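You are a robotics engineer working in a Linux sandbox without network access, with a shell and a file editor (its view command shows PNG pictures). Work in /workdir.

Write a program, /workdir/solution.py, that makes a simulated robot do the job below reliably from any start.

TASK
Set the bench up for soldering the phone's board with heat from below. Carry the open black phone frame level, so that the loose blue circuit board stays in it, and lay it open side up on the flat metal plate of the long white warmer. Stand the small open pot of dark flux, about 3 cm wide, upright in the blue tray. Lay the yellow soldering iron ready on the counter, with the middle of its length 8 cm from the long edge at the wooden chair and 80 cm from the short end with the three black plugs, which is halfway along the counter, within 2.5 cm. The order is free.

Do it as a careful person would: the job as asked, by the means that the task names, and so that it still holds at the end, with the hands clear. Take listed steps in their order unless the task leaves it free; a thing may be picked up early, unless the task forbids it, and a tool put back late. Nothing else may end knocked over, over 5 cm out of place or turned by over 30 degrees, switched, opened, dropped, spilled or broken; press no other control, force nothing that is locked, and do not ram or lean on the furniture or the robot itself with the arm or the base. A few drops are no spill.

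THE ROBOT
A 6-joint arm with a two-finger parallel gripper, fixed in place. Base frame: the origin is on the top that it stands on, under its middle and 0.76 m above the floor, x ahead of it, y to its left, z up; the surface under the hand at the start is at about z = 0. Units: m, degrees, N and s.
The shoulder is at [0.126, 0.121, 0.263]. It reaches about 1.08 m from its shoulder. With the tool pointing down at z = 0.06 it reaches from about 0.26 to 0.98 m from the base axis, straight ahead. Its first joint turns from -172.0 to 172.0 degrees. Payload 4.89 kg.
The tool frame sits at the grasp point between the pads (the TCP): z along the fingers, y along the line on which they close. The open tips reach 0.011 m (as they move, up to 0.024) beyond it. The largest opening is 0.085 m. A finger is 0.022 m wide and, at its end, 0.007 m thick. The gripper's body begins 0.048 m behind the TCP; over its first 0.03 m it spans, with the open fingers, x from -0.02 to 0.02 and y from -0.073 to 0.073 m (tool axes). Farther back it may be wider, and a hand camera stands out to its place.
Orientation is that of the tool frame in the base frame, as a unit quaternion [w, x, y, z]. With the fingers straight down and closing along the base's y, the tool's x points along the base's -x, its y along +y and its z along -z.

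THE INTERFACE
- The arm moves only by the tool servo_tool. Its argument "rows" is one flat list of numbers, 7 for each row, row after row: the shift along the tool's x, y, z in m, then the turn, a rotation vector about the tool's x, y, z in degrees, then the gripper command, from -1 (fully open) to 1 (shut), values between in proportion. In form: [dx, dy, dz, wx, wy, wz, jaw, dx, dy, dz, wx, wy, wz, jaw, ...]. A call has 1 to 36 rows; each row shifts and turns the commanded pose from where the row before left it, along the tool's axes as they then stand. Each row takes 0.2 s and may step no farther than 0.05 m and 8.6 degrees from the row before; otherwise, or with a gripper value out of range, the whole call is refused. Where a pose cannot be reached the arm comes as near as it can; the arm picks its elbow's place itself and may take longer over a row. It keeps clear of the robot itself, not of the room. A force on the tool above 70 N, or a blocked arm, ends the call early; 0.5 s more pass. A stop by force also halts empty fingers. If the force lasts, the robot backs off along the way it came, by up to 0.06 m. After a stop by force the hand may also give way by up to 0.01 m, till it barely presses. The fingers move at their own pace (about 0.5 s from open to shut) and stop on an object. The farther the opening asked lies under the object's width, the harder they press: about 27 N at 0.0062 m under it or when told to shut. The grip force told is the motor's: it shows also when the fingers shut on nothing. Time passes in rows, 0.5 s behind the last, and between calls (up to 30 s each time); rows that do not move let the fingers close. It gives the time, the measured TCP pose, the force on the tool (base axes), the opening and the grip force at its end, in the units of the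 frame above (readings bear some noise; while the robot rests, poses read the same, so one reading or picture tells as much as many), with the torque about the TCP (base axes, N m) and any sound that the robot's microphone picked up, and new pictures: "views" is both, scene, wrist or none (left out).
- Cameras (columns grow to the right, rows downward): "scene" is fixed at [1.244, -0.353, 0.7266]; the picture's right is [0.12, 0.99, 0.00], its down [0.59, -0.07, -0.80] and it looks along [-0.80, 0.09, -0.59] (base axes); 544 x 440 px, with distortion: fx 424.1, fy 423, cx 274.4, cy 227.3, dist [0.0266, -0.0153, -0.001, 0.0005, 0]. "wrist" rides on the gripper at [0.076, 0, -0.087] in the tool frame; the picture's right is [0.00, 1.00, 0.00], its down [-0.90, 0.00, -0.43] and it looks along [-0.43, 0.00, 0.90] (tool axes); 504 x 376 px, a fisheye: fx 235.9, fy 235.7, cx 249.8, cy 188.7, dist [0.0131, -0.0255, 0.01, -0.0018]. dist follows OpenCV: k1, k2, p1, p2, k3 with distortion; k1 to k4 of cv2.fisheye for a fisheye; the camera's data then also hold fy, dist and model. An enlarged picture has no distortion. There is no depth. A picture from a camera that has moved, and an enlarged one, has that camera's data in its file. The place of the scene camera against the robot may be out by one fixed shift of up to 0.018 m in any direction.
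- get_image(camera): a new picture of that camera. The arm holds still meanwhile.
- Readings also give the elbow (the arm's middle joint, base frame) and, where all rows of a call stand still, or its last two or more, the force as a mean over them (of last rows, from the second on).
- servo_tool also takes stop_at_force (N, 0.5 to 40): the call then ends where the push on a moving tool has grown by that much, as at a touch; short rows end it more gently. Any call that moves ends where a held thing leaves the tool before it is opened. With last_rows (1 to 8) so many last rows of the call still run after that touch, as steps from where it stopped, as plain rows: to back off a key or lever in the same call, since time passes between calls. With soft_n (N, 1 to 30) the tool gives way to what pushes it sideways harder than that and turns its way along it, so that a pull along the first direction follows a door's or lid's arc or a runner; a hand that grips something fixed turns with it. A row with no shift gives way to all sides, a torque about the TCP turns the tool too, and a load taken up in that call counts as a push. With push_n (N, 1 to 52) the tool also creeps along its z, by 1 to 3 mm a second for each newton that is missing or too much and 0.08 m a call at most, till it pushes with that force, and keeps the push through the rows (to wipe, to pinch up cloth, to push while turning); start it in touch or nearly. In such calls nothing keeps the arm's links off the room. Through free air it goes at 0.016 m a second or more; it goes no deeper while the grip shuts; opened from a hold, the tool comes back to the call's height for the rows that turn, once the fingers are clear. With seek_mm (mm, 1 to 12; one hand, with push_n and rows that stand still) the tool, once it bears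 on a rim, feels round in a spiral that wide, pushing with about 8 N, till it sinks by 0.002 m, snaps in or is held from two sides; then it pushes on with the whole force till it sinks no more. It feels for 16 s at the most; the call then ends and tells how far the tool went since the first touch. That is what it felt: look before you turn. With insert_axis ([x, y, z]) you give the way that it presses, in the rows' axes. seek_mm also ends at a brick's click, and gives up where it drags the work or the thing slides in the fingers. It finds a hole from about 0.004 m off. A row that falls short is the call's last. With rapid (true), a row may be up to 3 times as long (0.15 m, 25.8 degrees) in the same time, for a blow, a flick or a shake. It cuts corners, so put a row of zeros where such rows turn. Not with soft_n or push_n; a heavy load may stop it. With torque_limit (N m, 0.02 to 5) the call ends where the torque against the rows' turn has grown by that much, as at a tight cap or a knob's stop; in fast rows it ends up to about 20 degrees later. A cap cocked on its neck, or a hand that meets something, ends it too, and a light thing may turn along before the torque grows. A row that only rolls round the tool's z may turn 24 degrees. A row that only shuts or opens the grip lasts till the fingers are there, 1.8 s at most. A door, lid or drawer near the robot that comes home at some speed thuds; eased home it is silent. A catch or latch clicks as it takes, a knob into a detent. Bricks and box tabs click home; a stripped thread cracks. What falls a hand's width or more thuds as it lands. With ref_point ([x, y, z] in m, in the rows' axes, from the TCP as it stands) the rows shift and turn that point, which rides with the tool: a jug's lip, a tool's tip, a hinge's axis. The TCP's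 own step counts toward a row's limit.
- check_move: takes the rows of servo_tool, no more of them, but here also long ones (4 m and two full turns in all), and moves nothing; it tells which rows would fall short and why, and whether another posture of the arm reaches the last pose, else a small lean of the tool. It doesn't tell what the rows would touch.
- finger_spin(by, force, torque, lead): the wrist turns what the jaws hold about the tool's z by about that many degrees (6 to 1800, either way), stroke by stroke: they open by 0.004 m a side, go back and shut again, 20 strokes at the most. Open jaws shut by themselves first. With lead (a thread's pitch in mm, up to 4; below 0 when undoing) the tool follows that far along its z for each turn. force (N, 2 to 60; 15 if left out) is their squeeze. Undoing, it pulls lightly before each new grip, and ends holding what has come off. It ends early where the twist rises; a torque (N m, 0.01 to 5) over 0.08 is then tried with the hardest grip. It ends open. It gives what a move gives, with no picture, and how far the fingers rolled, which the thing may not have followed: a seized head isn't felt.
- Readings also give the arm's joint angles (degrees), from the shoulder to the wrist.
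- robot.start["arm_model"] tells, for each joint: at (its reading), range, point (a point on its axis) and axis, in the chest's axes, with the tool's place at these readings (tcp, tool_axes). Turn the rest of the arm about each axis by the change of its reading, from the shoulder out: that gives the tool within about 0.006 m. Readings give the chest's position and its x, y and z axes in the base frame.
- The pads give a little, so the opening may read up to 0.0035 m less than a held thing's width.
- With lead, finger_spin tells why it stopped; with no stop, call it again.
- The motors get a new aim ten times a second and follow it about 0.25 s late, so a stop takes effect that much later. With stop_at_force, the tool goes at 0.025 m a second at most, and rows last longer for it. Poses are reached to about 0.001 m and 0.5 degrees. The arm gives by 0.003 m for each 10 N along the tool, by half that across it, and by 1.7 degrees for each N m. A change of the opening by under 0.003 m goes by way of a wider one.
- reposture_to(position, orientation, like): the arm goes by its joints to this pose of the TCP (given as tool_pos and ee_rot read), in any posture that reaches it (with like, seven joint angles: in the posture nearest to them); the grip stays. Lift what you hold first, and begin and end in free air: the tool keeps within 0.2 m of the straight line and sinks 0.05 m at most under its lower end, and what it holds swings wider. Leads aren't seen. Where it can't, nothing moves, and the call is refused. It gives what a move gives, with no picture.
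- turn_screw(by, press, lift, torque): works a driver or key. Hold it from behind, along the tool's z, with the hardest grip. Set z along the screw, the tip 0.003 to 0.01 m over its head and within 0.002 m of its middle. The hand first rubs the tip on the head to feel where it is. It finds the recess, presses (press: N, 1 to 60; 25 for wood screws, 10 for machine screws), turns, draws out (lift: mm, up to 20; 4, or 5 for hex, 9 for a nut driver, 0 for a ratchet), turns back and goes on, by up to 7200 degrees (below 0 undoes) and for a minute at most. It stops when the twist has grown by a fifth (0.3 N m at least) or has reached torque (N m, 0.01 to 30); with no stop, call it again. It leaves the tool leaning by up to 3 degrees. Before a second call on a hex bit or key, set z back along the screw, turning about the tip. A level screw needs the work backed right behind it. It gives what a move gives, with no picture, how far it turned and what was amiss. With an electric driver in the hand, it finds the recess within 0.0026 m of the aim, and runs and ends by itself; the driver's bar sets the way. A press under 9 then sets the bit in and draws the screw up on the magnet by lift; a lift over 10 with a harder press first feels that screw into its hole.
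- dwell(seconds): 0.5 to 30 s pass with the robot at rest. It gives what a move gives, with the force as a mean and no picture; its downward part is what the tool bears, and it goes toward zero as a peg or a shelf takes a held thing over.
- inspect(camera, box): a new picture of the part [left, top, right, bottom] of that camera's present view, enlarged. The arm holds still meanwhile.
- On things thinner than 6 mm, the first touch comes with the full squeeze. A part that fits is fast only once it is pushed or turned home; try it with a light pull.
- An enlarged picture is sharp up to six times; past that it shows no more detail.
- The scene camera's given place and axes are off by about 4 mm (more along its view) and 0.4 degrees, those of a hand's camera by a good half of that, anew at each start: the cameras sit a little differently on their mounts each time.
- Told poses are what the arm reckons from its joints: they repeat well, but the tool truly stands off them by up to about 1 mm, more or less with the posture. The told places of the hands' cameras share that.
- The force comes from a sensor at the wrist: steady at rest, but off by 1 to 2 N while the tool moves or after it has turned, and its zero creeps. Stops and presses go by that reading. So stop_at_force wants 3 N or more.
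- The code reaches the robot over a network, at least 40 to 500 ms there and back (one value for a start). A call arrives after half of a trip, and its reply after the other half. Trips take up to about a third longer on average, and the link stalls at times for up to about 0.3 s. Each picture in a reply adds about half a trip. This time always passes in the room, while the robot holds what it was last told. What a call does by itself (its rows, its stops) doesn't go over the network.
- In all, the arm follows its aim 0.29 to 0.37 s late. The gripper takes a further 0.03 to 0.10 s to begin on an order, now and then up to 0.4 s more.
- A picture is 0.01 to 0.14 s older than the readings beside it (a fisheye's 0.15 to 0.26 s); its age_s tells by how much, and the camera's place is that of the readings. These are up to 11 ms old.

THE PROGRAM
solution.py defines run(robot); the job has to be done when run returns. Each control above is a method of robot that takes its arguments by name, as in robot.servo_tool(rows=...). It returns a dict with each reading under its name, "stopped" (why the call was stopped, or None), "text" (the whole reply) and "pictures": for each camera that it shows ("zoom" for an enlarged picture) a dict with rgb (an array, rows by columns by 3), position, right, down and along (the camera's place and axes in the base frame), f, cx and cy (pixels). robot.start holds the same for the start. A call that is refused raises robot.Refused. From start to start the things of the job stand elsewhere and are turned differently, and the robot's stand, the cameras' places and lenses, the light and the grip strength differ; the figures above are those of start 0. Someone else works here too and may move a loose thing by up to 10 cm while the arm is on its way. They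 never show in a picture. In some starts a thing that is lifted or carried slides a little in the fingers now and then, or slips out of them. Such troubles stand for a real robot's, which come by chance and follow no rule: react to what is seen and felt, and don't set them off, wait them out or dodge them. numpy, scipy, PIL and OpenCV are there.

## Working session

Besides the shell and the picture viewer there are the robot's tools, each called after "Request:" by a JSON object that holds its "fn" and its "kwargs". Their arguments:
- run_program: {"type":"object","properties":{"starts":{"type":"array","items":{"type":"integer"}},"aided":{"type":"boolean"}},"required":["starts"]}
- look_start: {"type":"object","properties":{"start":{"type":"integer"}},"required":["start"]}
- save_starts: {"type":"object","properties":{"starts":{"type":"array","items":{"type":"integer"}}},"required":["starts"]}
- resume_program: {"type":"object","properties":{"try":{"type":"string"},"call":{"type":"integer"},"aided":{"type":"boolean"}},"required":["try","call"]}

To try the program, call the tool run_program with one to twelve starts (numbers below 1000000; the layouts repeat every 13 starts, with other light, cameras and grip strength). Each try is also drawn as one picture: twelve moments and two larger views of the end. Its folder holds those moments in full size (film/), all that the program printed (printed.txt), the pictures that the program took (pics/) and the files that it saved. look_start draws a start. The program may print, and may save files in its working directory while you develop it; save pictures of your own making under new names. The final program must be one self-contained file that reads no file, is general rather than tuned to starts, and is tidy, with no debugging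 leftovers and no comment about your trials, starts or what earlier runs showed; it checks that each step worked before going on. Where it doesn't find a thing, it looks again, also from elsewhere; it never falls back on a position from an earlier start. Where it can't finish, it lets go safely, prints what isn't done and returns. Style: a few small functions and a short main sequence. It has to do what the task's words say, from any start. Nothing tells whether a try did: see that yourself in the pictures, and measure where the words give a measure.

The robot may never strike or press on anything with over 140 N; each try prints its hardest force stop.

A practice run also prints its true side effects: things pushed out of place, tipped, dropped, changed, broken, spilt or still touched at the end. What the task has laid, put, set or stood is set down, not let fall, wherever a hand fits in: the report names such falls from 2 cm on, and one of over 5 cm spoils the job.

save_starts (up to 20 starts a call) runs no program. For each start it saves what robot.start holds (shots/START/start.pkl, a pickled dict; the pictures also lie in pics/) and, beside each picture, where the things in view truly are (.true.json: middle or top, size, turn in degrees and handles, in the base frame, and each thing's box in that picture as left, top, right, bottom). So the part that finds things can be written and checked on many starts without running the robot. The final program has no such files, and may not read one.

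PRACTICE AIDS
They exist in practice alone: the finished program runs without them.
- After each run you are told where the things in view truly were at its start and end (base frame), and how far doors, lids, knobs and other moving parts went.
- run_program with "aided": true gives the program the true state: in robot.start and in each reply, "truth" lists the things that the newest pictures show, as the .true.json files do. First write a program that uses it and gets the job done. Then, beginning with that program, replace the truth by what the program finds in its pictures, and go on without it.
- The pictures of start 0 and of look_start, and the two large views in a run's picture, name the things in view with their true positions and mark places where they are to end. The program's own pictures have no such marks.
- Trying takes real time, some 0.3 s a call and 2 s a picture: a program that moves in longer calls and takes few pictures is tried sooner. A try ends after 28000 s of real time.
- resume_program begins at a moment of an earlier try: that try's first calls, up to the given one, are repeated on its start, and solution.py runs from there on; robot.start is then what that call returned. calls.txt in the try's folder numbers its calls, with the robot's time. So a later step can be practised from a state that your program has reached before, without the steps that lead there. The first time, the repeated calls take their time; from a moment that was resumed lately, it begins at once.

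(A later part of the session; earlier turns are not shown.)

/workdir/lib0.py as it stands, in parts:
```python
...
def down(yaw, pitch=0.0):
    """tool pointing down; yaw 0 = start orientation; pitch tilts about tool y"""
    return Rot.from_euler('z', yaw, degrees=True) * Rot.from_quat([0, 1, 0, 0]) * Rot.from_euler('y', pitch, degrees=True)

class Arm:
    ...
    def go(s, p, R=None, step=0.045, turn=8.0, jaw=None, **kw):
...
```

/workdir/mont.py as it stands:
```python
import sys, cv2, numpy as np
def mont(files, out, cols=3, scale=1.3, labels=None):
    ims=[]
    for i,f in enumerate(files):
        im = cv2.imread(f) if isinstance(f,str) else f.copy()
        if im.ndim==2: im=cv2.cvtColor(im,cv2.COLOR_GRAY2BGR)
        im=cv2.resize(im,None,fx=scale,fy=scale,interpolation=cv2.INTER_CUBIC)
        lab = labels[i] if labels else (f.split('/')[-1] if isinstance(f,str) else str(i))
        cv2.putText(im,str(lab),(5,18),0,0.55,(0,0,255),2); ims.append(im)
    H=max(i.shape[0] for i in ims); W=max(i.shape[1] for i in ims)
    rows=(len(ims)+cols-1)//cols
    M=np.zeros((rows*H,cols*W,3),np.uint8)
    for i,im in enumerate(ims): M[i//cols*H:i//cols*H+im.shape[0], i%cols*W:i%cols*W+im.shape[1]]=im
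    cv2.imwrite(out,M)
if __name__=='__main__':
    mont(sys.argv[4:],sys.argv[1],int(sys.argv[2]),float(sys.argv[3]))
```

View /workdir/tmp/a.png

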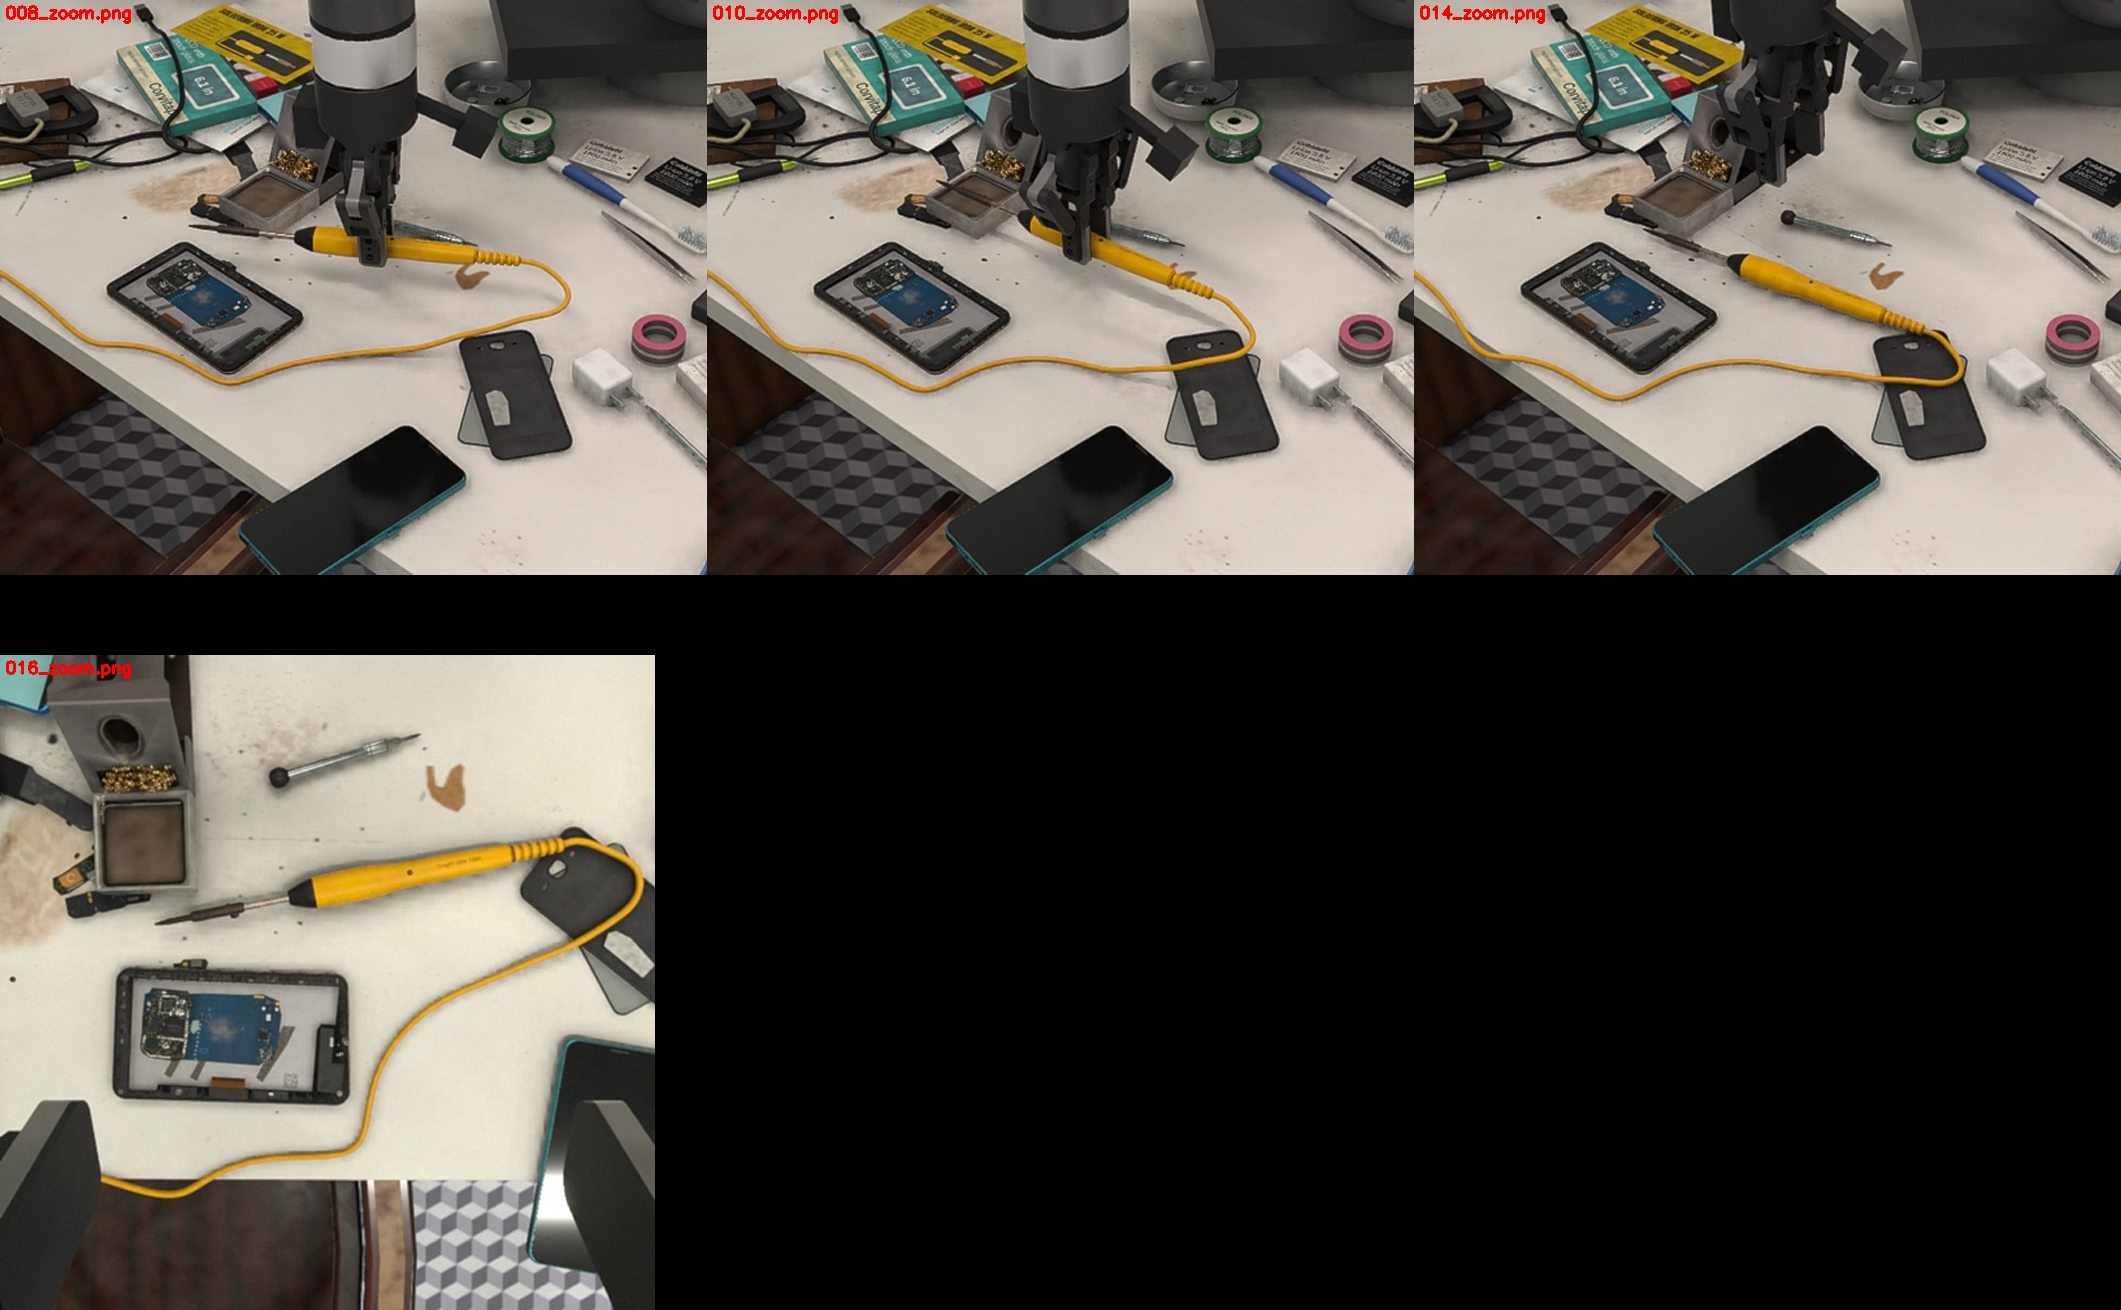

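View /workdir/tmp/b.png

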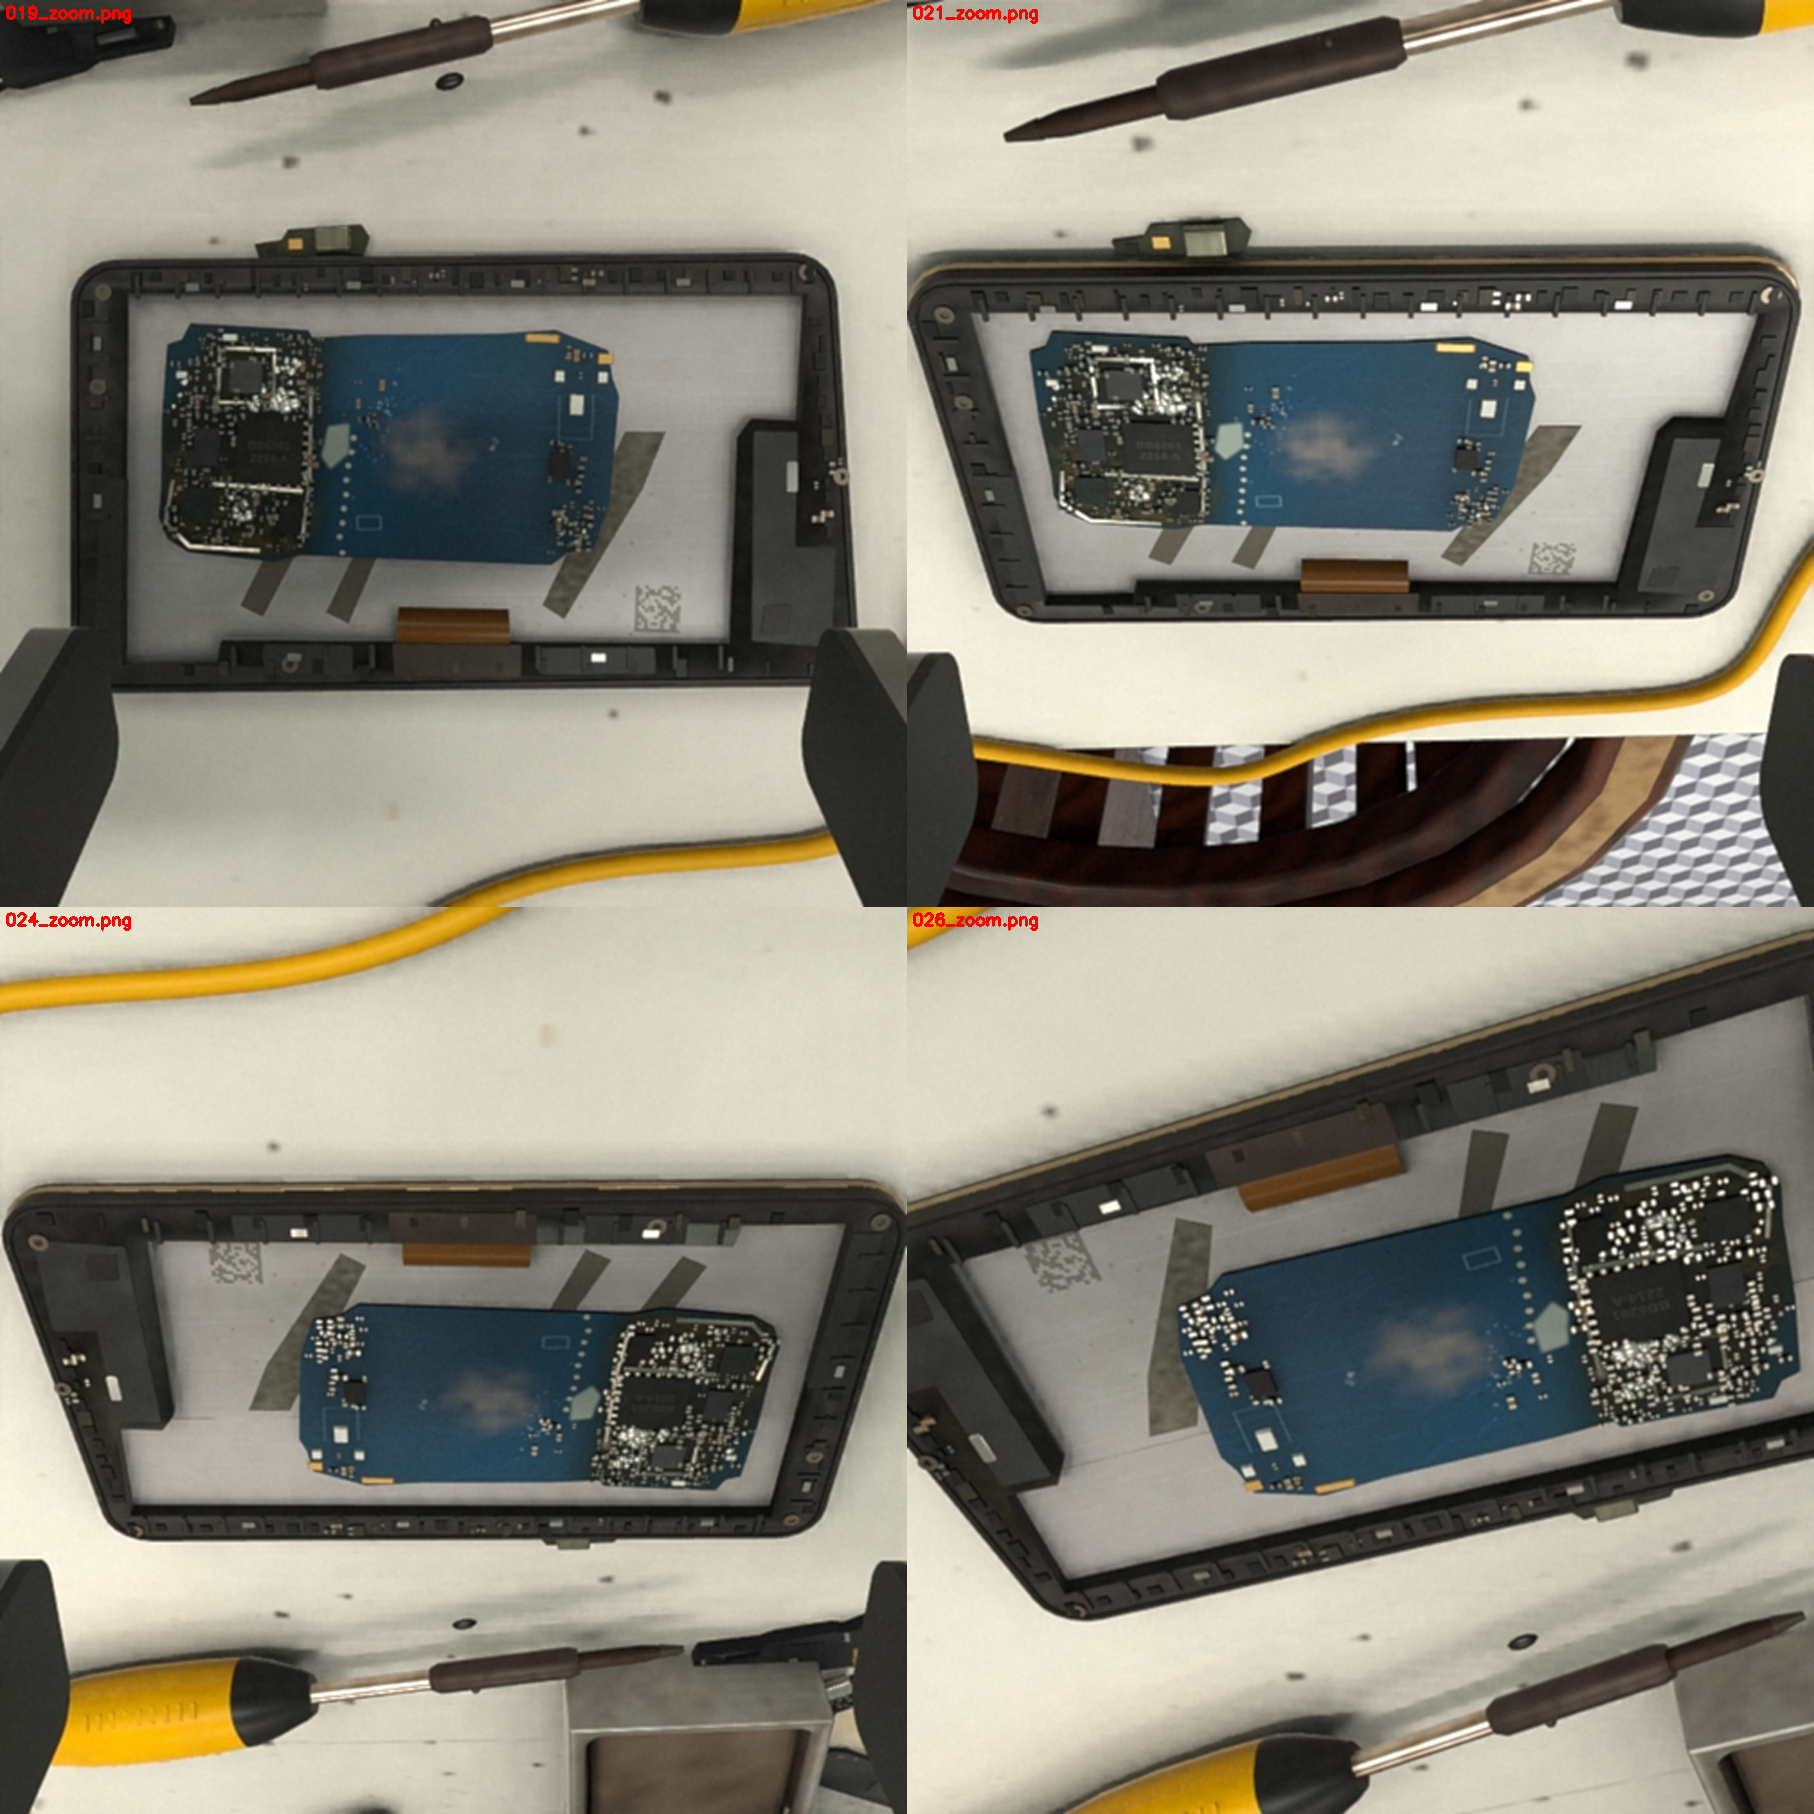

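```bash
cd /workdir; cat runs/003_start0/calls.txt | head -18; cat lib0.py > solution.py; cat >> solution.py <<'EOF'

def brief(tag, r):
    print(tag, r['time'], r['tool_pos'], r['ee_rot'], 'F', r.get('mean force', r['contact_force']), 'T', r['ft_torque'], 'w', r['width'], r['finger_force'], r['stopped'])
    for t in r.get('truth', []):
        if t['name'] in ('phone frame', 'blue circuit board'): print('     ', t['name'], t['centre'], t['size'], t['yaw'], t['tilt'], t['foot_top_z'])

def run(robot):
    a = Arm(robot)
    c = np.array([0.368, -0.488, 0]); y = np.radians(43)
    e1 = np.array([np.cos(y), np.sin(y), 0]); e2 = np.array([-np.sin(y), np.cos(y), 0]); Z = np.array([0, 0, 1.0])
    g = c - 0.038 * e2 - 0.0 * e1
    R = down(43 - 180)
    brief('over', a.go(g + 0.12 * Z, R, jaw=1 - 2 * 0.020 / 0.0855))
    brief('low', a.go(g + 0.04 * Z, R, views='both'))
    brief('low', a.go(g + 0.035 * Z, R, views='both'))
    brief('touch', a.go(g + 0.015 * Z, R, step=0.002, stop_at_force=3))
    brief('dwell', robot.dwell(seconds=0.5))
    robot.inspect(camera='wrist', box=[170, 170, 330, 330])
    brief('up', a.go(a.p + 0.0008 * Z, R))
    brief('shut', a.go(a.p, R, jaw=1))
    brief('dwell', robot.dwell(seconds=0.5))
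    robot.inspect(camera='wrist', box=[170, 170, 330, 330])
    brief('up', a.go(a.p + 0.01 * Z, R, step=0.002, views='both'))
    robot.inspect(camera='scene', box=[140, 210, 230, 300])
    brief('up', a.go(a.p + 0.03 * Z, R, step=0.004, views='both'))
    robot.inspect(camera='scene', box=[140, 200, 230, 290])
    brief('dwell', robot.dwell(seconds=5))
    brief('look', robot.inspect(camera='wrist', box=[70, 70, 430, 370]) and robot.get_image(camera='wrist'))
EOF
```

```text
1 3.3 s servo_tool
2 4.8 s servo_tool
3 6.5 s servo_tool
4 8.0 s servo_tool
5 9.7 s dwell
6 11.5 s servo_tool
7 13.5 s dwell
8 13.7 s inspect
9 15.8 s servo_tool
10 16.2 s inspect
11 19.3 s servo_tool
12 20.7 s servo_tool
13 22.1 s servo_tool
14 22.6 s inspect
15 25.7 s servo_tool
16 26.0 s inspect
17 28.1 s servo_tool
18 28.4 s inspect
```

Request:
{"fn": "resume_program", "kwargs": {"try": "003_start0", "call": 14, "aided": true}}

```text
start 0: the program crashed; ended at 46 s after 17 calls; force stops 0; side effects: none; picture: runs/004_start0/film.png
truly, at the start (base frame, m): phone frame middle [0.368, -0.488, 0.003], turned 43.0 degrees; warming plate top [0.683, 0.064, 0.066], turned 45.0 degrees; small flux pot middle [0.192, -0.75, 0.024], turned -86.0 degrees; blue parts tray top [0.745, -0.135, 0.003], turned 145.0 degrees; yellow soldering iron middle [0.365, -0.366, 0.011], turned -104.0 degrees; repair counter top [0.304, -0.488, 0.0], turned 45.0 degrees; warmer key middle [0.612, -0.043, 0.056], slid to -0.0 (shut 0.0, open 0.002); white wipes box middle [0.516, -0.089, 0.009], turned 23.0 degrees; steel pry rod middle [0.564, -0.132, 0.003], turned 27.0 degrees; white wall charger middle [0.5, -0.179, 0.011], turned 30.0 degrees; striped tape roll middle [0.455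, -0.132, 0.009], turned 45.0 degrees; bath start key middle [0.427, 0.058, 0.072], slid to -0.0 (shut 0.0, open 0.002); battery charger middle [0.439, -0.036, 0.012], turned 45.0 degrees; bath lid middle [0.488, 0.149, 0.103], turned to -0.0 degrees (shut 0.0, open 100.0); screen warmer middle [0.66, 0.04, 0.033], turned 45.0 degrees; black back cover middle [0.493, -0.251, 0.003], turned 7.0 degrees
truly, at the end (base frame, m): phone frame middle [0.372, -0.493, 0.003], turned 44.0 degrees; warming plate top [0.683, 0.064, 0.066], turned 45.0 degrees; small flux pot middle [0.192, -0.75, 0.024], turned -86.0 degrees; blue parts tray top [0.745, -0.135, 0.003], turned 145.0 degrees; yellow soldering iron middle [0.356, -0.359, 0.011], turned -124.0 degrees; repair counter top [0.304, -0.488, 0.0], turned 45.0 degrees; blue circuit board middle [0.357, -0.498, 0.004], turned 41.0 degrees; tiny port board middle [0.313, -0.474, 0.001], turned 45.0 degrees; burnt flux crumb middle [0.311, -0.431, 0.001], turned 60.0 degrees; black speaker module middle [0.245, -0.483, 0.002], turned 58.0 degrees; burnt brown sponge middle [0.24, -0.439, 0.01]; green charging board middle [0.22, -0.484, 0.001], turned 77.0 degrees; yellow cord middle [0.249, -0.659, 0.007]; brass wool middle [0.21, -0.409, 0.025], turned 47.0 degrees; grey iron stand middle [0.198, -0.401, 0.039], turned 47.0 degrees; silver precision screwdriver middle [0.29, -0.304, 0.005], turned 63.0 degrees
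truly, parts that move: warmer key slides from 0 (shut) to 2 (open) mm: -0 at the start, -0 to -0 on the way, -0 at the end; bath start key slides from 0 (shut) to 2 (open) mm: -0 at the start, -0 to -0 on the way, -0 at the end; bath lid turns from 0 (shut) to 100 (open) degrees: -0 at the start, -0 to -0 on the way, -0 at the end
ard [0.354, -0.494, 0.004] [0.092, 0.049, 0.002] 41.0 0 [0.003, 0.005]
shut 33.2 [0.3942, -0.5157, 0.03] [-0.002, 0.931, 0.365, 0.001] F [-0.3, 0.1, 3.7] T [0.06, -0.04, 0.02] w 0.0 17.1 None
      phone frame [0.372, -0.493, 0.003] [0.156, 0.086, 0.007] 44.0 0 [0.0, 0.007]
      blue circuit board [0.357, -0.498, 0.004] [0.092, 0.049, 0.002] 41.0 0 [0.003, 0.005]
dwell 34.5 [0.3942, -0.5157, 0.03] [-0.002, 0.931, 0.365, 0.001] F [-0.31, 0.04, 3.68] T [0.06, 0.01, 0.01] w 0.0 17.1 None
      phone frame [0.372, -0.493, 0.003] [0.156, 0.086, 0.007] 44.0 0 [0.0, 0.007]
      blue circuit board [0.357, -0.498, 0.004] [0.092, 0.049, 0.002] 41.0 0 [0.003, 0.005]
stopped stopped in row 4: the held thing left the tool; the commanded pose is now the measured one
up 36.2 [0.3942, -0.5154, 0.0306] [-0.002, 0.931, 0.365, 0.001] F [0.0, -0.2, 0.3] T [0.04, -0.02, 0.0] w 0.0 22.1 stopped in row 4: the held thing left the tool; the commanded pose is now the measured one
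      phone frame [0.372, -0.493, 0.003] [0.156, 0.086, 0.007] 44.0 0 [0.0, 0.007]
      blue circuit board [0.357, -0.498, 0.004] [0.092, 0.049, 0.002] 41.0 0 [0.003, 0.005]
up 39.1 [0.3942, -0.5154, 0.0606] [-0.002, 0.931, 0.365, 0.0] F [0.0, 0.0, -0.7] T [0.0, -0.02, 0.01] w 0.0 21.3 None
      phone frame [0.372, -0.493, 0.003] [0.156, 0.086, 0.007] 44.0 0 [0.0, 0.007]
      blue circuit board [0.357, -0.498, 0.004] [0.092, 0.049, 0.002] 41.0 0 [0.003, 0.005]
dwell 45.4 [0.3942, -0.5154, 0.0606] [-0.002, 0.931, 0.365, 0.0] F [0.21, -0.17, -0.38] T [0.01, 0.04, 0.02] w 0.0 22.1 None
      phone frame [0.372, -0.493, 0.003] [0.156, 0.086, 0.007] 44.0 0 [0.0, 0.007]
      blue circuit board [0.357, -0.498, 0.004] [0.092, 0.049, 0.002] 41.0 0 [0.003, 0.005]
Traceback (most recent call last):
  File "solution.py", line 60, in run
    brief('look', robot.inspect(camera='wrist', box=[70, 70, 430, 370]) and robot.get_image(camera='wrist'))
    ~~~~~^^^^^^^^^^^^^^^^^^^^^^^^^^^^^^^^^^^^^^^^^^^^^^^^^^^^^^^^^^^^^^^^^^^^^^^^^^^^^^^^^^^^^^^^^^^^^^^^^^^
  File "solution.py", line 35, in brief
    print(tag, r['time'], r['tool_pos'], r['ee_rot'], 'F', r.get('mean force', r['contact_force']), 'T', r['ft_torque'], 'w', r['width'], r['finger_force'], r['stopped'])
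               ~^^^^^^^^
KeyError: 'time'
```

```bash
cd /workdir; head -30 runs/004_start0/printed.txt; ls runs/004_start0/pics | grep png; python3 mont.py tmp/a.png 2 1.5 $(ls runs/004_start0/pics/*zoom.png | tail -5 | head -4)
```

```text
over 24.3 [0.3937, -0.5169, 0.1205] [0.0, 0.931, 0.365, -0.001] F [0.2, 0.2, -0.4] T [-0.05, 0.03, 0.0] w 0.0199 0.0 None
      phone frame [0.368, -0.488, 0.003] [0.156, 0.086, 0.007] 43.0 0 [0.0, 0.007]
      blue circuit board [0.353, -0.493, 0.004] [0.092, 0.049, 0.002] 41.0 0 [0.003, 0.005]
low 25.6 [0.3938, -0.5156, 0.0403] [0.002, 0.931, 0.365, -0.001] F [-0.5, 0.0, 0.3] T [-0.01, -0.07, -0.01] w 0.0199 0.1 None
      phone frame [0.368, -0.488, 0.003] [0.156, 0.086, 0.007] 43.0 0 [0.0, 0.007]
      blue circuit board [0.353, -0.493, 0.004] [0.092, 0.049, 0.002] 41.0 0 [0.003, 0.005]
low 26.8 [0.3939, -0.5155, 0.0346] [-0.002, 0.929, 0.369, 0.001] F [-0.1, -0.3, 0.3] T [0.03, 0.0, 0.0] w 0.0199 0.0 None
      phone frame [0.368, -0.488, 0.003] [0.156, 0.086, 0.007] 43.0 0 [0.0, 0.007]
      blue circuit board [0.353, -0.493, 0.004] [0.092, 0.049, 0.002] 41.0 0 [0.003, 0.005]
stopped stopped in row 6: the force on the tool changed by as much as was asked; the commanded pose now lies on the row's line, as far along as the tool got
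touch 29.0 [0.3941, -0.5156, 0.0278] [-0.002, 0.929, 0.369, 0.0] F [-0.2, 0.2, -0.9] T [0.0, -0.03, 0.02] w 0.0199 0.0 stopped in row 6: the force on the tool changed by as much as was asked; the commanded pose now lies on the row's line, as far along as the tool got
      phone frame [0.368, -0.488, 0.003] [0.156, 0.086, 0.007] 43.0 0 [0.0, 0.007]
      blue circuit board [0.354, -0.494, 0.004] [0.092, 0.049, 0.002] 41.0 0 [0.003, 0.005]
dwell 30.2 [0.3941, -0.5157, 0.0276] [-0.002, 0.929, 0.369, 0.0] F [-0.22, 0.08, -0.61] T [0.0, -0.03, 0.01] w 0.0199 0.0 None
      phone frame [0.368, -0.488, 0.003] [0.156, 0.086, 0.007] 43.0 0 [0.0, 0.007]
      blue circuit board [0.354, -0.494, 0.004] [0.092, 0.049, 0.002] 41.0 0 [0.003, 0.005]
up 31.6 [0.394, -0.5155, 0.0286] [0.003, 0.931, 0.365, -0.002] F [-0.4, -0.4, -0.6] T [0.07, -0.06, 0.0] w 0.0199 0.1 None
      phone frame [0.368, -0.488, 0.003] [0.156, 0.086, 0.007] 43.0 0 [0.0, 0.007]
      blue circuit board [0.354, -0.494, 0.004] [0.092, 0.049, 0.002] 41.0 0 [0.003, 0.005]
shut 33.2 [0.3942, -0.5157, 0.03] [-0.002, 0.931, 0.365, 0.001] F [-0.3, 0.1, 3.7] T [0.06, -0.04, 0.02] w 0.0 17.1 None
      phone frame [0.372, -0.493, 0.003] [0.156, 0.086, 0.007] 44.0 0 [0.0, 0.007]
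      blue circuit board [0.357, -0.498, 0.004] [0.092, 0.049, 0.002] 41.0 0 [0.003, 0.005]
dwell 34.5 [0.3942, -0.5157, 0.03] [-0.002, 0.931, 0.365, 0.001] F [-0.31, 0.04, 3.68] T [0.06, 0.01, 0.01] w 0.0 17.1 None
      phone frame [0.372, -0.493, 0.003] [0.156, 0.086, 0.007] 44.0 0 [0.0, 0.007]
      blue circuit board [0.357, -0.498, 0.004] [0.092, 0.049, 0.002] 41.0 0 [0.003, 0.005]
stopped stopped in row 4: the held thing left the tool; the commanded pose is now the measured one
up 36.2 [0.3942, -0.5154, 0.0306] [-0.002, 0.931, 0.365, 0.001] F [0.0, -0.2, 0.3] T [0.04, -0.02, 0.0] w 0.0 22.1 stopped in row 4: the held thing left the tool; the commanded pose is now the measured one
      phone frame [0.372, -0.493, 0.003] [0.156, 0.086, 0.007] 44.0 0 [0.0, 0.007]
      blue circuit board [0.357, -0.498, 0.004] [0.092, 0.049, 0.002] 41.0 0 [0.003, 0.005]
up 39.1 [0.3942, -0.5154, 0.0606] [-0.002, 0.931, 0.365, 0.0] F [0.0, 0.0, -0.7] T [0.0, -0.02, 0.01] w 0.0 21.3 None
018_zoom.png
021_scene.png
021_wrist.png
022_scene.png
022_wrist.png
025_zoom.png
030_zoom.png
031_scene.png
031_wrist.png
032_zoom.png
033_scene.png
033_wrist.png
034_zoom.png
037_zoom.png
038_wrist.png
```

View /workdir/tmp/a.png

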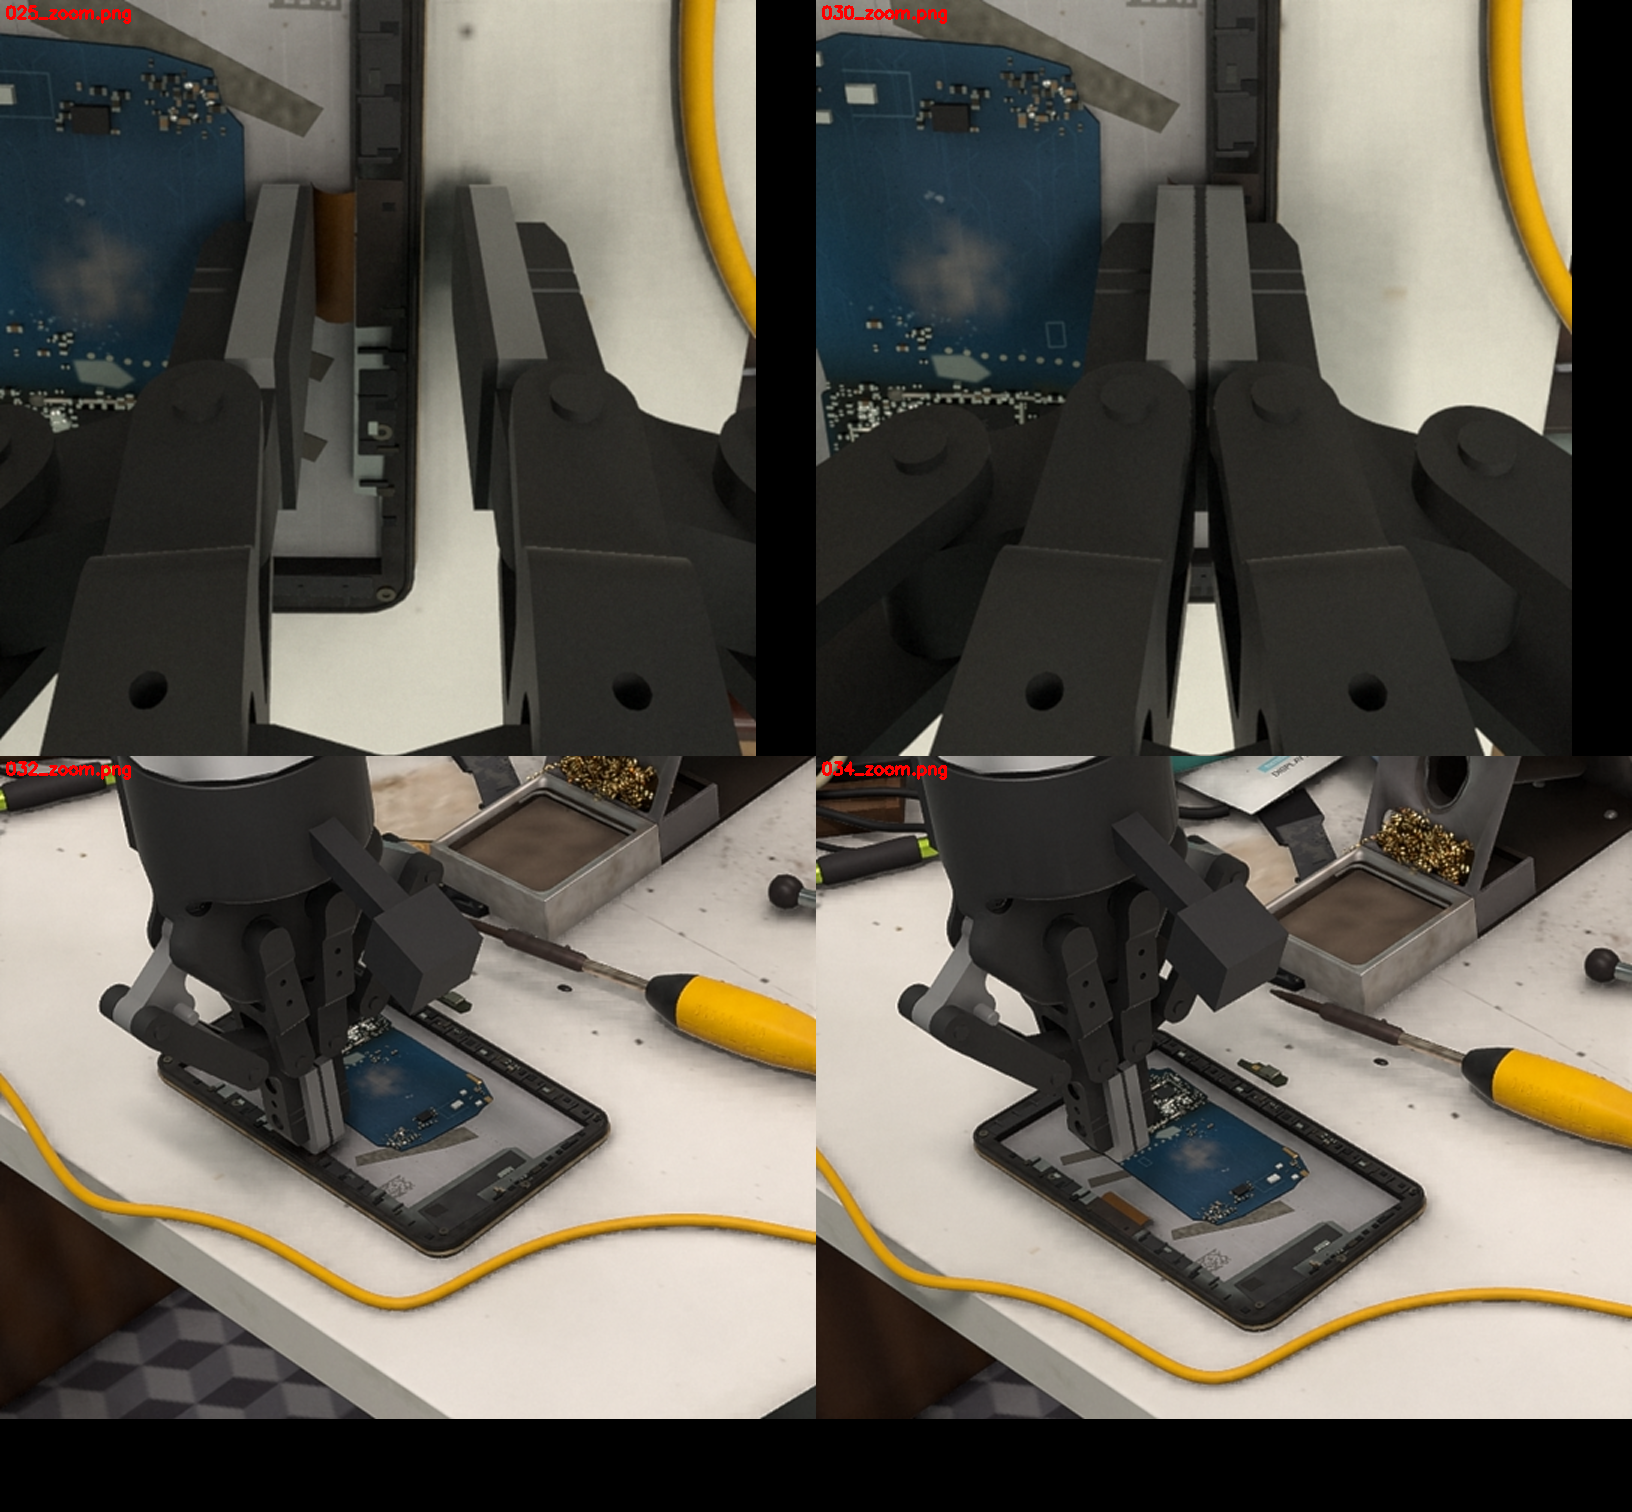

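```bash
cd /workdir; cat >> lib0.py <<'EOF'

def brief(tag, r, names=('phone frame', 'blue circuit board')):
    print(tag, r['time'], r['tool_pos'], r['ee_rot'], 'F', r.get('mean force', r['contact_force']), 'T', r['ft_torque'], 'w', r['width'], r['finger_force'], (r['stopped'] or '')[:60])
    for t in r.get('truth', []):
        if t['name'] in names: print('     ', t['name'], t['centre'], t.get('yaw'), t.get('tilt'), t.get('foot_top_z'))
def jaw_for(w): return 1 - 2 * w / 0.0855
Z = np.array([0, 0, 1.0])
EOF
cat lib0.py > solution.py; cat >> solution.py <<'EOF'

def run(robot):
    a = Arm(robot)
    c = np.array([0.368, -0.488, 0]); y = np.radians(43)
    e1 = np.array([np.cos(y), np.sin(y), 0]); e2 = np.array([-np.sin(y), np.cos(y), 0])
    R = down(43 - 180)
    def probe(tag, g, w):
        a.go(g + 0.045 * Z, R, jaw=jaw_for(w))
        a.go(g + 0.034 * Z, R)
        f0 = robot.dwell(seconds=0.5)['mean force'][2]
        r = a.go(g + 0.015 * Z, R, step=0.001, stop_at_force=4)
        z1 = r['tool_pos'][2]
        r = robot.servo_tool(rows=[0, 0, 0.002, 0, 0, 0, a.jaw] + [0, 0, 0, 0, 0, 0, a.jaw] * 3)
        fr = [t for t in r['truth'] if t['name'] == 'phone frame']
        print(tag, 'stop z', z1, 'pressed z', r['tool_pos'][2], 'F', round(r['mean force'][2] - f0, 1), 'w', r['width'], 'off', np.round((np.array(r['tool_pos']) - c) @ np.array([e1, e2]).T, 4), fr and (fr[0]['centre'], fr[0]['yaw']))
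        a.p = np.array(r['tool_pos'])
        a.go(a.p + 0.015 * Z, R)
    a.go(c + 0.12 * Z, R, views='wrist')
    probe('counter 0', c + 0.11 * e1 + 0.04 * e2, 0.0)
    probe('counter 20', c + 0.11 * e1 + 0.04 * e2, 0.02)
    probe('counter 40', c + 0.11 * e1 + 0.04 * e2, 0.04)
    probe('floor', c + 0.048 * e1 + 0.015 * e2, 0.0)
    probe('board', c + 0.0 * e1 + 0.0 * e2, 0.0)
    for d in (0.003, 0.001, -0.002, -0.005, -0.008, -0.011, -0.014, -0.017):
        # inner face of the inner finger is d outside the outer edge
        w = 0.02
        probe(f'near wall {d}', c - (0.043 + d + w / 2) * e2, w)
    for d in (-0.002, -0.005, -0.007, -0.009, -0.012):
        probe(f'far wall {d}', c + (0.043 + d + 0.01) * e2 + 0.05 * e1, 0.02)
EOF
```

```text
(no output)
```

Request:
{"fn": "resume_program", "kwargs": {"try": "003_start0", "call": 14, "aided": true}}

```text
start 0: the program ran to its end; ended at 181 s after 109 calls; force stops 0; side effects: none; picture: runs/005_start0/film.png
truly, at the start (base frame, m): phone frame middle [0.368, -0.488, 0.003], turned 43.0 degrees; warming plate top [0.683, 0.064, 0.066], turned 45.0 degrees; small flux pot middle [0.192, -0.75, 0.024], turned -86.0 degrees; blue parts tray top [0.745, -0.135, 0.003], turned 145.0 degrees; yellow soldering iron middle [0.365, -0.366, 0.011], turned -104.0 degrees; repair counter top [0.304, -0.488, 0.0], turned 45.0 degrees; warmer key middle [0.612, -0.043, 0.056], slid to -0.0 (shut 0.0, open 0.002); white wipes box middle [0.516, -0.089, 0.009], turned 23.0 degrees; steel pry rod middle [0.564, -0.132, 0.003], turned 27.0 degrees; white wall charger middle [0.5, -0.179, 0.011], turned 30.0 degrees; striped tape roll middle [0.455, -0.132, 0.009], turned 45.0 degrees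; bath start key middle [0.427, 0.058, 0.072], slid to -0.0 (shut 0.0, open 0.002); battery charger middle [0.439, -0.036, 0.012], turned 45.0 degrees; bath lid middle [0.488, 0.149, 0.103], turned to -0.0 degrees (shut 0.0, open 100.0); screen warmer middle [0.66, 0.04, 0.033], turned 45.0 degrees; black back cover middle [0.493, -0.251, 0.003], turned 7.0 degrees
truly, at the end (base frame, m): phone frame middle [0.369, -0.489, 0.003], turned 43.0 degrees; warming plate top [0.683, 0.064, 0.066], turned 45.0 degrees; small flux pot middle [0.192, -0.75, 0.024], turned -86.0 degrees; blue parts tray top [0.745, -0.135, 0.003], turned 145.0 degrees; yellow soldering iron middle [0.356, -0.359, 0.011], turned -123.0 degrees; repair counter top [0.304, -0.488, 0.0], turned 45.0 degrees; blue circuit board middle [0.354, -0.495, 0.004], turned 41.0 degrees; tiny port board middle [0.313, -0.474, 0.001], turned 45.0 degrees; burnt brown sponge middle [0.24, -0.439, 0.01]; silver precision screwdriver middle [0.29, -0.304, 0.005], turned 63.0 degrees; black speaker module middle [0.245, -0.483, 0.002], turned 58.0 degrees; brass wool middle [0.21, -0.409, 0.025], turned 47.0 degrees; green charging board middle [0.22, -0.484, 0.001], turned 77.0 degrees; grey iron stand middle [0.198, -0.401, 0.039], turned 47.0 degrees; glass screen guard middle [0.497, -0.256, 0.001], turned -16.0 degrees; black back cover middle [0.493, -0.251, 0.003], turned 7.0 degrees
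truly, parts that move: warmer key slides from 0 (shut) to 2 (open) mm: -0 at the start, -0 to -0 on the way, -0 at the end; bath start key slides from 0 (shut) to 2 (open) mm: -0 at the start, -0 to -0 on the way, -0 at the end; bath lid turns from 0 (shut) to 100 (open) degrees: -0 at the start, -0 to -0 on the way, -0 at the end; phone side key slides from 0 (shut) to 1 (open) mm: -0 at the start, -0 to -0 on the way, -0 at the end
0199 off [ 0.0003 -0.0487] ([0.368, -0.488, 0.003], 43.0)
stopped stopped in row 8: the force on the tool changed by as much as was asked; the commanded pose now lies on the row's line, as far along as the tool got
near wall -0.008 stop z 0.0305 pressed z 0.0305 F 5.2 w 0.0199 off [-0.0002 -0.0451] ([0.368, -0.488, 0.003], 43.0)
stopped stopped in row 8: the force on the tool changed by as much as was asked; the commanded pose now lies on the row's line, as far along as the tool got
near wall -0.011 stop z 0.0303 pressed z 0.03 F 4.2 w 0.0199 off [ 0.0004 -0.0419] ([0.368, -0.488, 0.003], 43.0)
stopped stopped in row 10: the force on the tool changed by as much as was asked; the commanded pose now lies on the row's line, as far along as the tool got
near wall -0.014 stop z 0.0272 pressed z 0.0263 F 1.8 w 0.0199 off [-0.0003 -0.0386] ([0.368, -0.489, 0.003], 43.0)
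stopped stopped in row 11: the force on the tool changed by as much as was asked; the commanded pose now lies on the row's line, as far along as the tool got
near wall -0.017 stop z 0.0263 pressed z 0.0261 F 5.4 w 0.0199 off [-0.0007 -0.0365] ([0.368, -0.489, 0.003], 43.0)
stopped stopped in row 7: the force on the tool changed by as much as was asked; the commanded pose now lies on the row's line, as far along as the tool got
far wall -0.002 stop z 0.0302 pressed z 0.0299 F 4.4 w 0.0199 off [0.0504 0.051 ] ([0.368, -0.489, 0.003], 43.0)
stopped stopped in row 7: the force on the tool changed by as much as was asked; the commanded pose now lies on the row's line, as far along as the tool got
far wall -0.005 stop z 0.0299 pressed z 0.0296 F 4.9 w 0.0199 off [0.0502 0.048 ] ([0.368, -0.489, 0.003], 43.0)
stopped stopped in row 7: the force on the tool changed by as much as was asked; the commanded pose now lies on the row's line, as far along as the tool got
far wall -0.007 stop z 0.0298 pressed z 0.0294 F 4.7 w 0.0199 off [0.0503 0.0456] ([0.368, -0.489, 0.003], 43.0)
stopped stopped in row 10: the force on the tool changed by as much as was asked; the commanded pose now lies on the row's line, as far along as the tool got
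far wall -0.009 stop z 0.0265 pressed z 0.0263 F 5.2 w 0.0199 off [0.0499 0.0431] ([0.369, -0.49, 0.003], 43.0)
stopped stopped in row 11: the force on the tool changed by as much as was asked; the commanded pose now lies on the row's line, as far along as the tool got
far wall -0.012 stop z 0.0267 pressed z 0.0265 F 3.6 w 0.0199 off [0.0505 0.041 ] ([0.369, -0.49, 0.003], 43.0)
```

```bash
cd /workdir; grep -v ^stopped runs/005_start0/printed.txt
```

```text
counter 0 stop z 0.0238 pressed z 0.0238 F 5.9 w 0.0 off [0.1102 0.0402] ([0.368, -0.488, 0.003], 43.0)
counter 20 stop z 0.024 pressed z 0.0239 F 3.4 w 0.0199 off [0.1096 0.0392] ([0.368, -0.488, 0.003], 43.0)
counter 40 stop z 0.0264 pressed z 0.0259 F 4.2 w 0.04 off [0.1102 0.0399] ([0.368, -0.488, 0.003], 43.0)
floor stop z 0.0295 pressed z 0.029 F 3.9 w 0.0 off [0.048  0.0142] ([0.368, -0.488, 0.003], 43.0)
board stop z 0.0283 pressed z 0.0281 F 4.9 w 0.0 off [-0.0006 -0.0003] ([0.368, -0.487, 0.003], 43.0)
near wall 0.003 stop z 0.0296 pressed z 0.0291 F 5.0 w 0.0199 off [-0.0005 -0.0559] ([0.368, -0.488, 0.003], 43.0)
near wall 0.001 stop z 0.0299 pressed z 0.0295 F 3.8 w 0.0199 off [ 0.0003 -0.0538] ([0.368, -0.488, 0.003], 43.0)
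near wall -0.002 stop z 0.0299 pressed z 0.0297 F 5.0 w 0.0199 off [ 0.0005 -0.0513] ([0.368, -0.488, 0.003], 43.0)
near wall -0.005 stop z 0.0301 pressed z 0.03 F 4.5 w 0.0199 off [ 0.0003 -0.0487] ([0.368, -0.488, 0.003], 43.0)
near wall -0.008 stop z 0.0305 pressed z 0.0305 F 5.2 w 0.0199 off [-0.0002 -0.0451] ([0.368, -0.488, 0.003], 43.0)
near wall -0.011 stop z 0.0303 pressed z 0.03 F 4.2 w 0.0199 off [ 0.0004 -0.0419] ([0.368, -0.488, 0.003], 43.0)
near wall -0.014 stop z 0.0272 pressed z 0.0263 F 1.8 w 0.0199 off [-0.0003 -0.0386] ([0.368, -0.489, 0.003], 43.0)
near wall -0.017 stop z 0.0263 pressed z 0.0261 F 5.4 w 0.0199 off [-0.0007 -0.0365] ([0.368, -0.489, 0.003], 43.0)
far wall -0.002 stop z 0.0302 pressed z 0.0299 F 4.4 w 0.0199 off [0.0504 0.051 ] ([0.368, -0.489, 0.003], 43.0)
far wall -0.005 stop z 0.0299 pressed z 0.0296 F 4.9 w 0.0199 off [0.0502 0.048 ] ([0.368, -0.489, 0.003], 43.0)
far wall -0.007 stop z 0.0298 pressed z 0.0294 F 4.7 w 0.0199 off [0.0503 0.0456] ([0.368, -0.489, 0.003], 43.0)
far wall -0.009 stop z 0.0265 pressed z 0.0263 F 5.2 w 0.0199 off [0.0499 0.0431] ([0.369, -0.49, 0.003], 43.0)
far wall -0.012 stop z 0.0267 pressed z 0.0265 F 3.6 w 0.0199 off [0.0505 0.041 ] ([0.369, -0.49, 0.003], 43.0)
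```

```bash
cd /workdir; cat lib0.py > solution.py; cat >> solution.py <<'EOF'

def run(robot):
    a = Arm(robot)
    c = np.array([0.368, -0.488, 0]); y = np.radians(43)
    e1 = np.array([np.cos(y), np.sin(y), 0]); e2 = np.array([-np.sin(y), np.cos(y), 0])
    R = down(43 - 180)
    g = c - 0.0368 * e2 - 0.002 * e1
    brief('over', a.go(g + 0.12 * Z, R, jaw=jaw_for(0.020)))
    brief('low', a.go(g + 0.045 * Z, R))
    brief('low', a.go(g + 0.034 * Z, R, views='wrist'))
    brief('touch', a.go(g + 0.015 * Z, R, step=0.001, stop_at_force=4))
    robot.inspect(camera='wrist', box=[170, 170, 330, 330])
    for w in (0.016, 0.012, 0.008, 0.0):
        a.jaw = jaw_for(w)
        brief(f'shut {w}', robot.servo_tool(rows=[0, 0, 0, 0, 0, 0, a.jaw] * 3))
    robot.inspect(camera='wrist', box=[170, 170, 330, 330])
    brief('up', a.go(a.p + 0.004 * Z, R, step=0.001))
    brief('up', a.go(a.p + 0.01 * Z, R, step=0.002, views='wrist'))
    robot.inspect(camera='scene', box=[140, 210, 230, 300])
    brief('up', a.go(a.p + 0.03 * Z, R, step=0.004, views='wrist'))
    robot.inspect(camera='scene', box=[140, 200, 230, 290])
    for k in range(4): brief('dwell', robot.dwell(seconds=5))
EOF
```

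```text
(no output)
```

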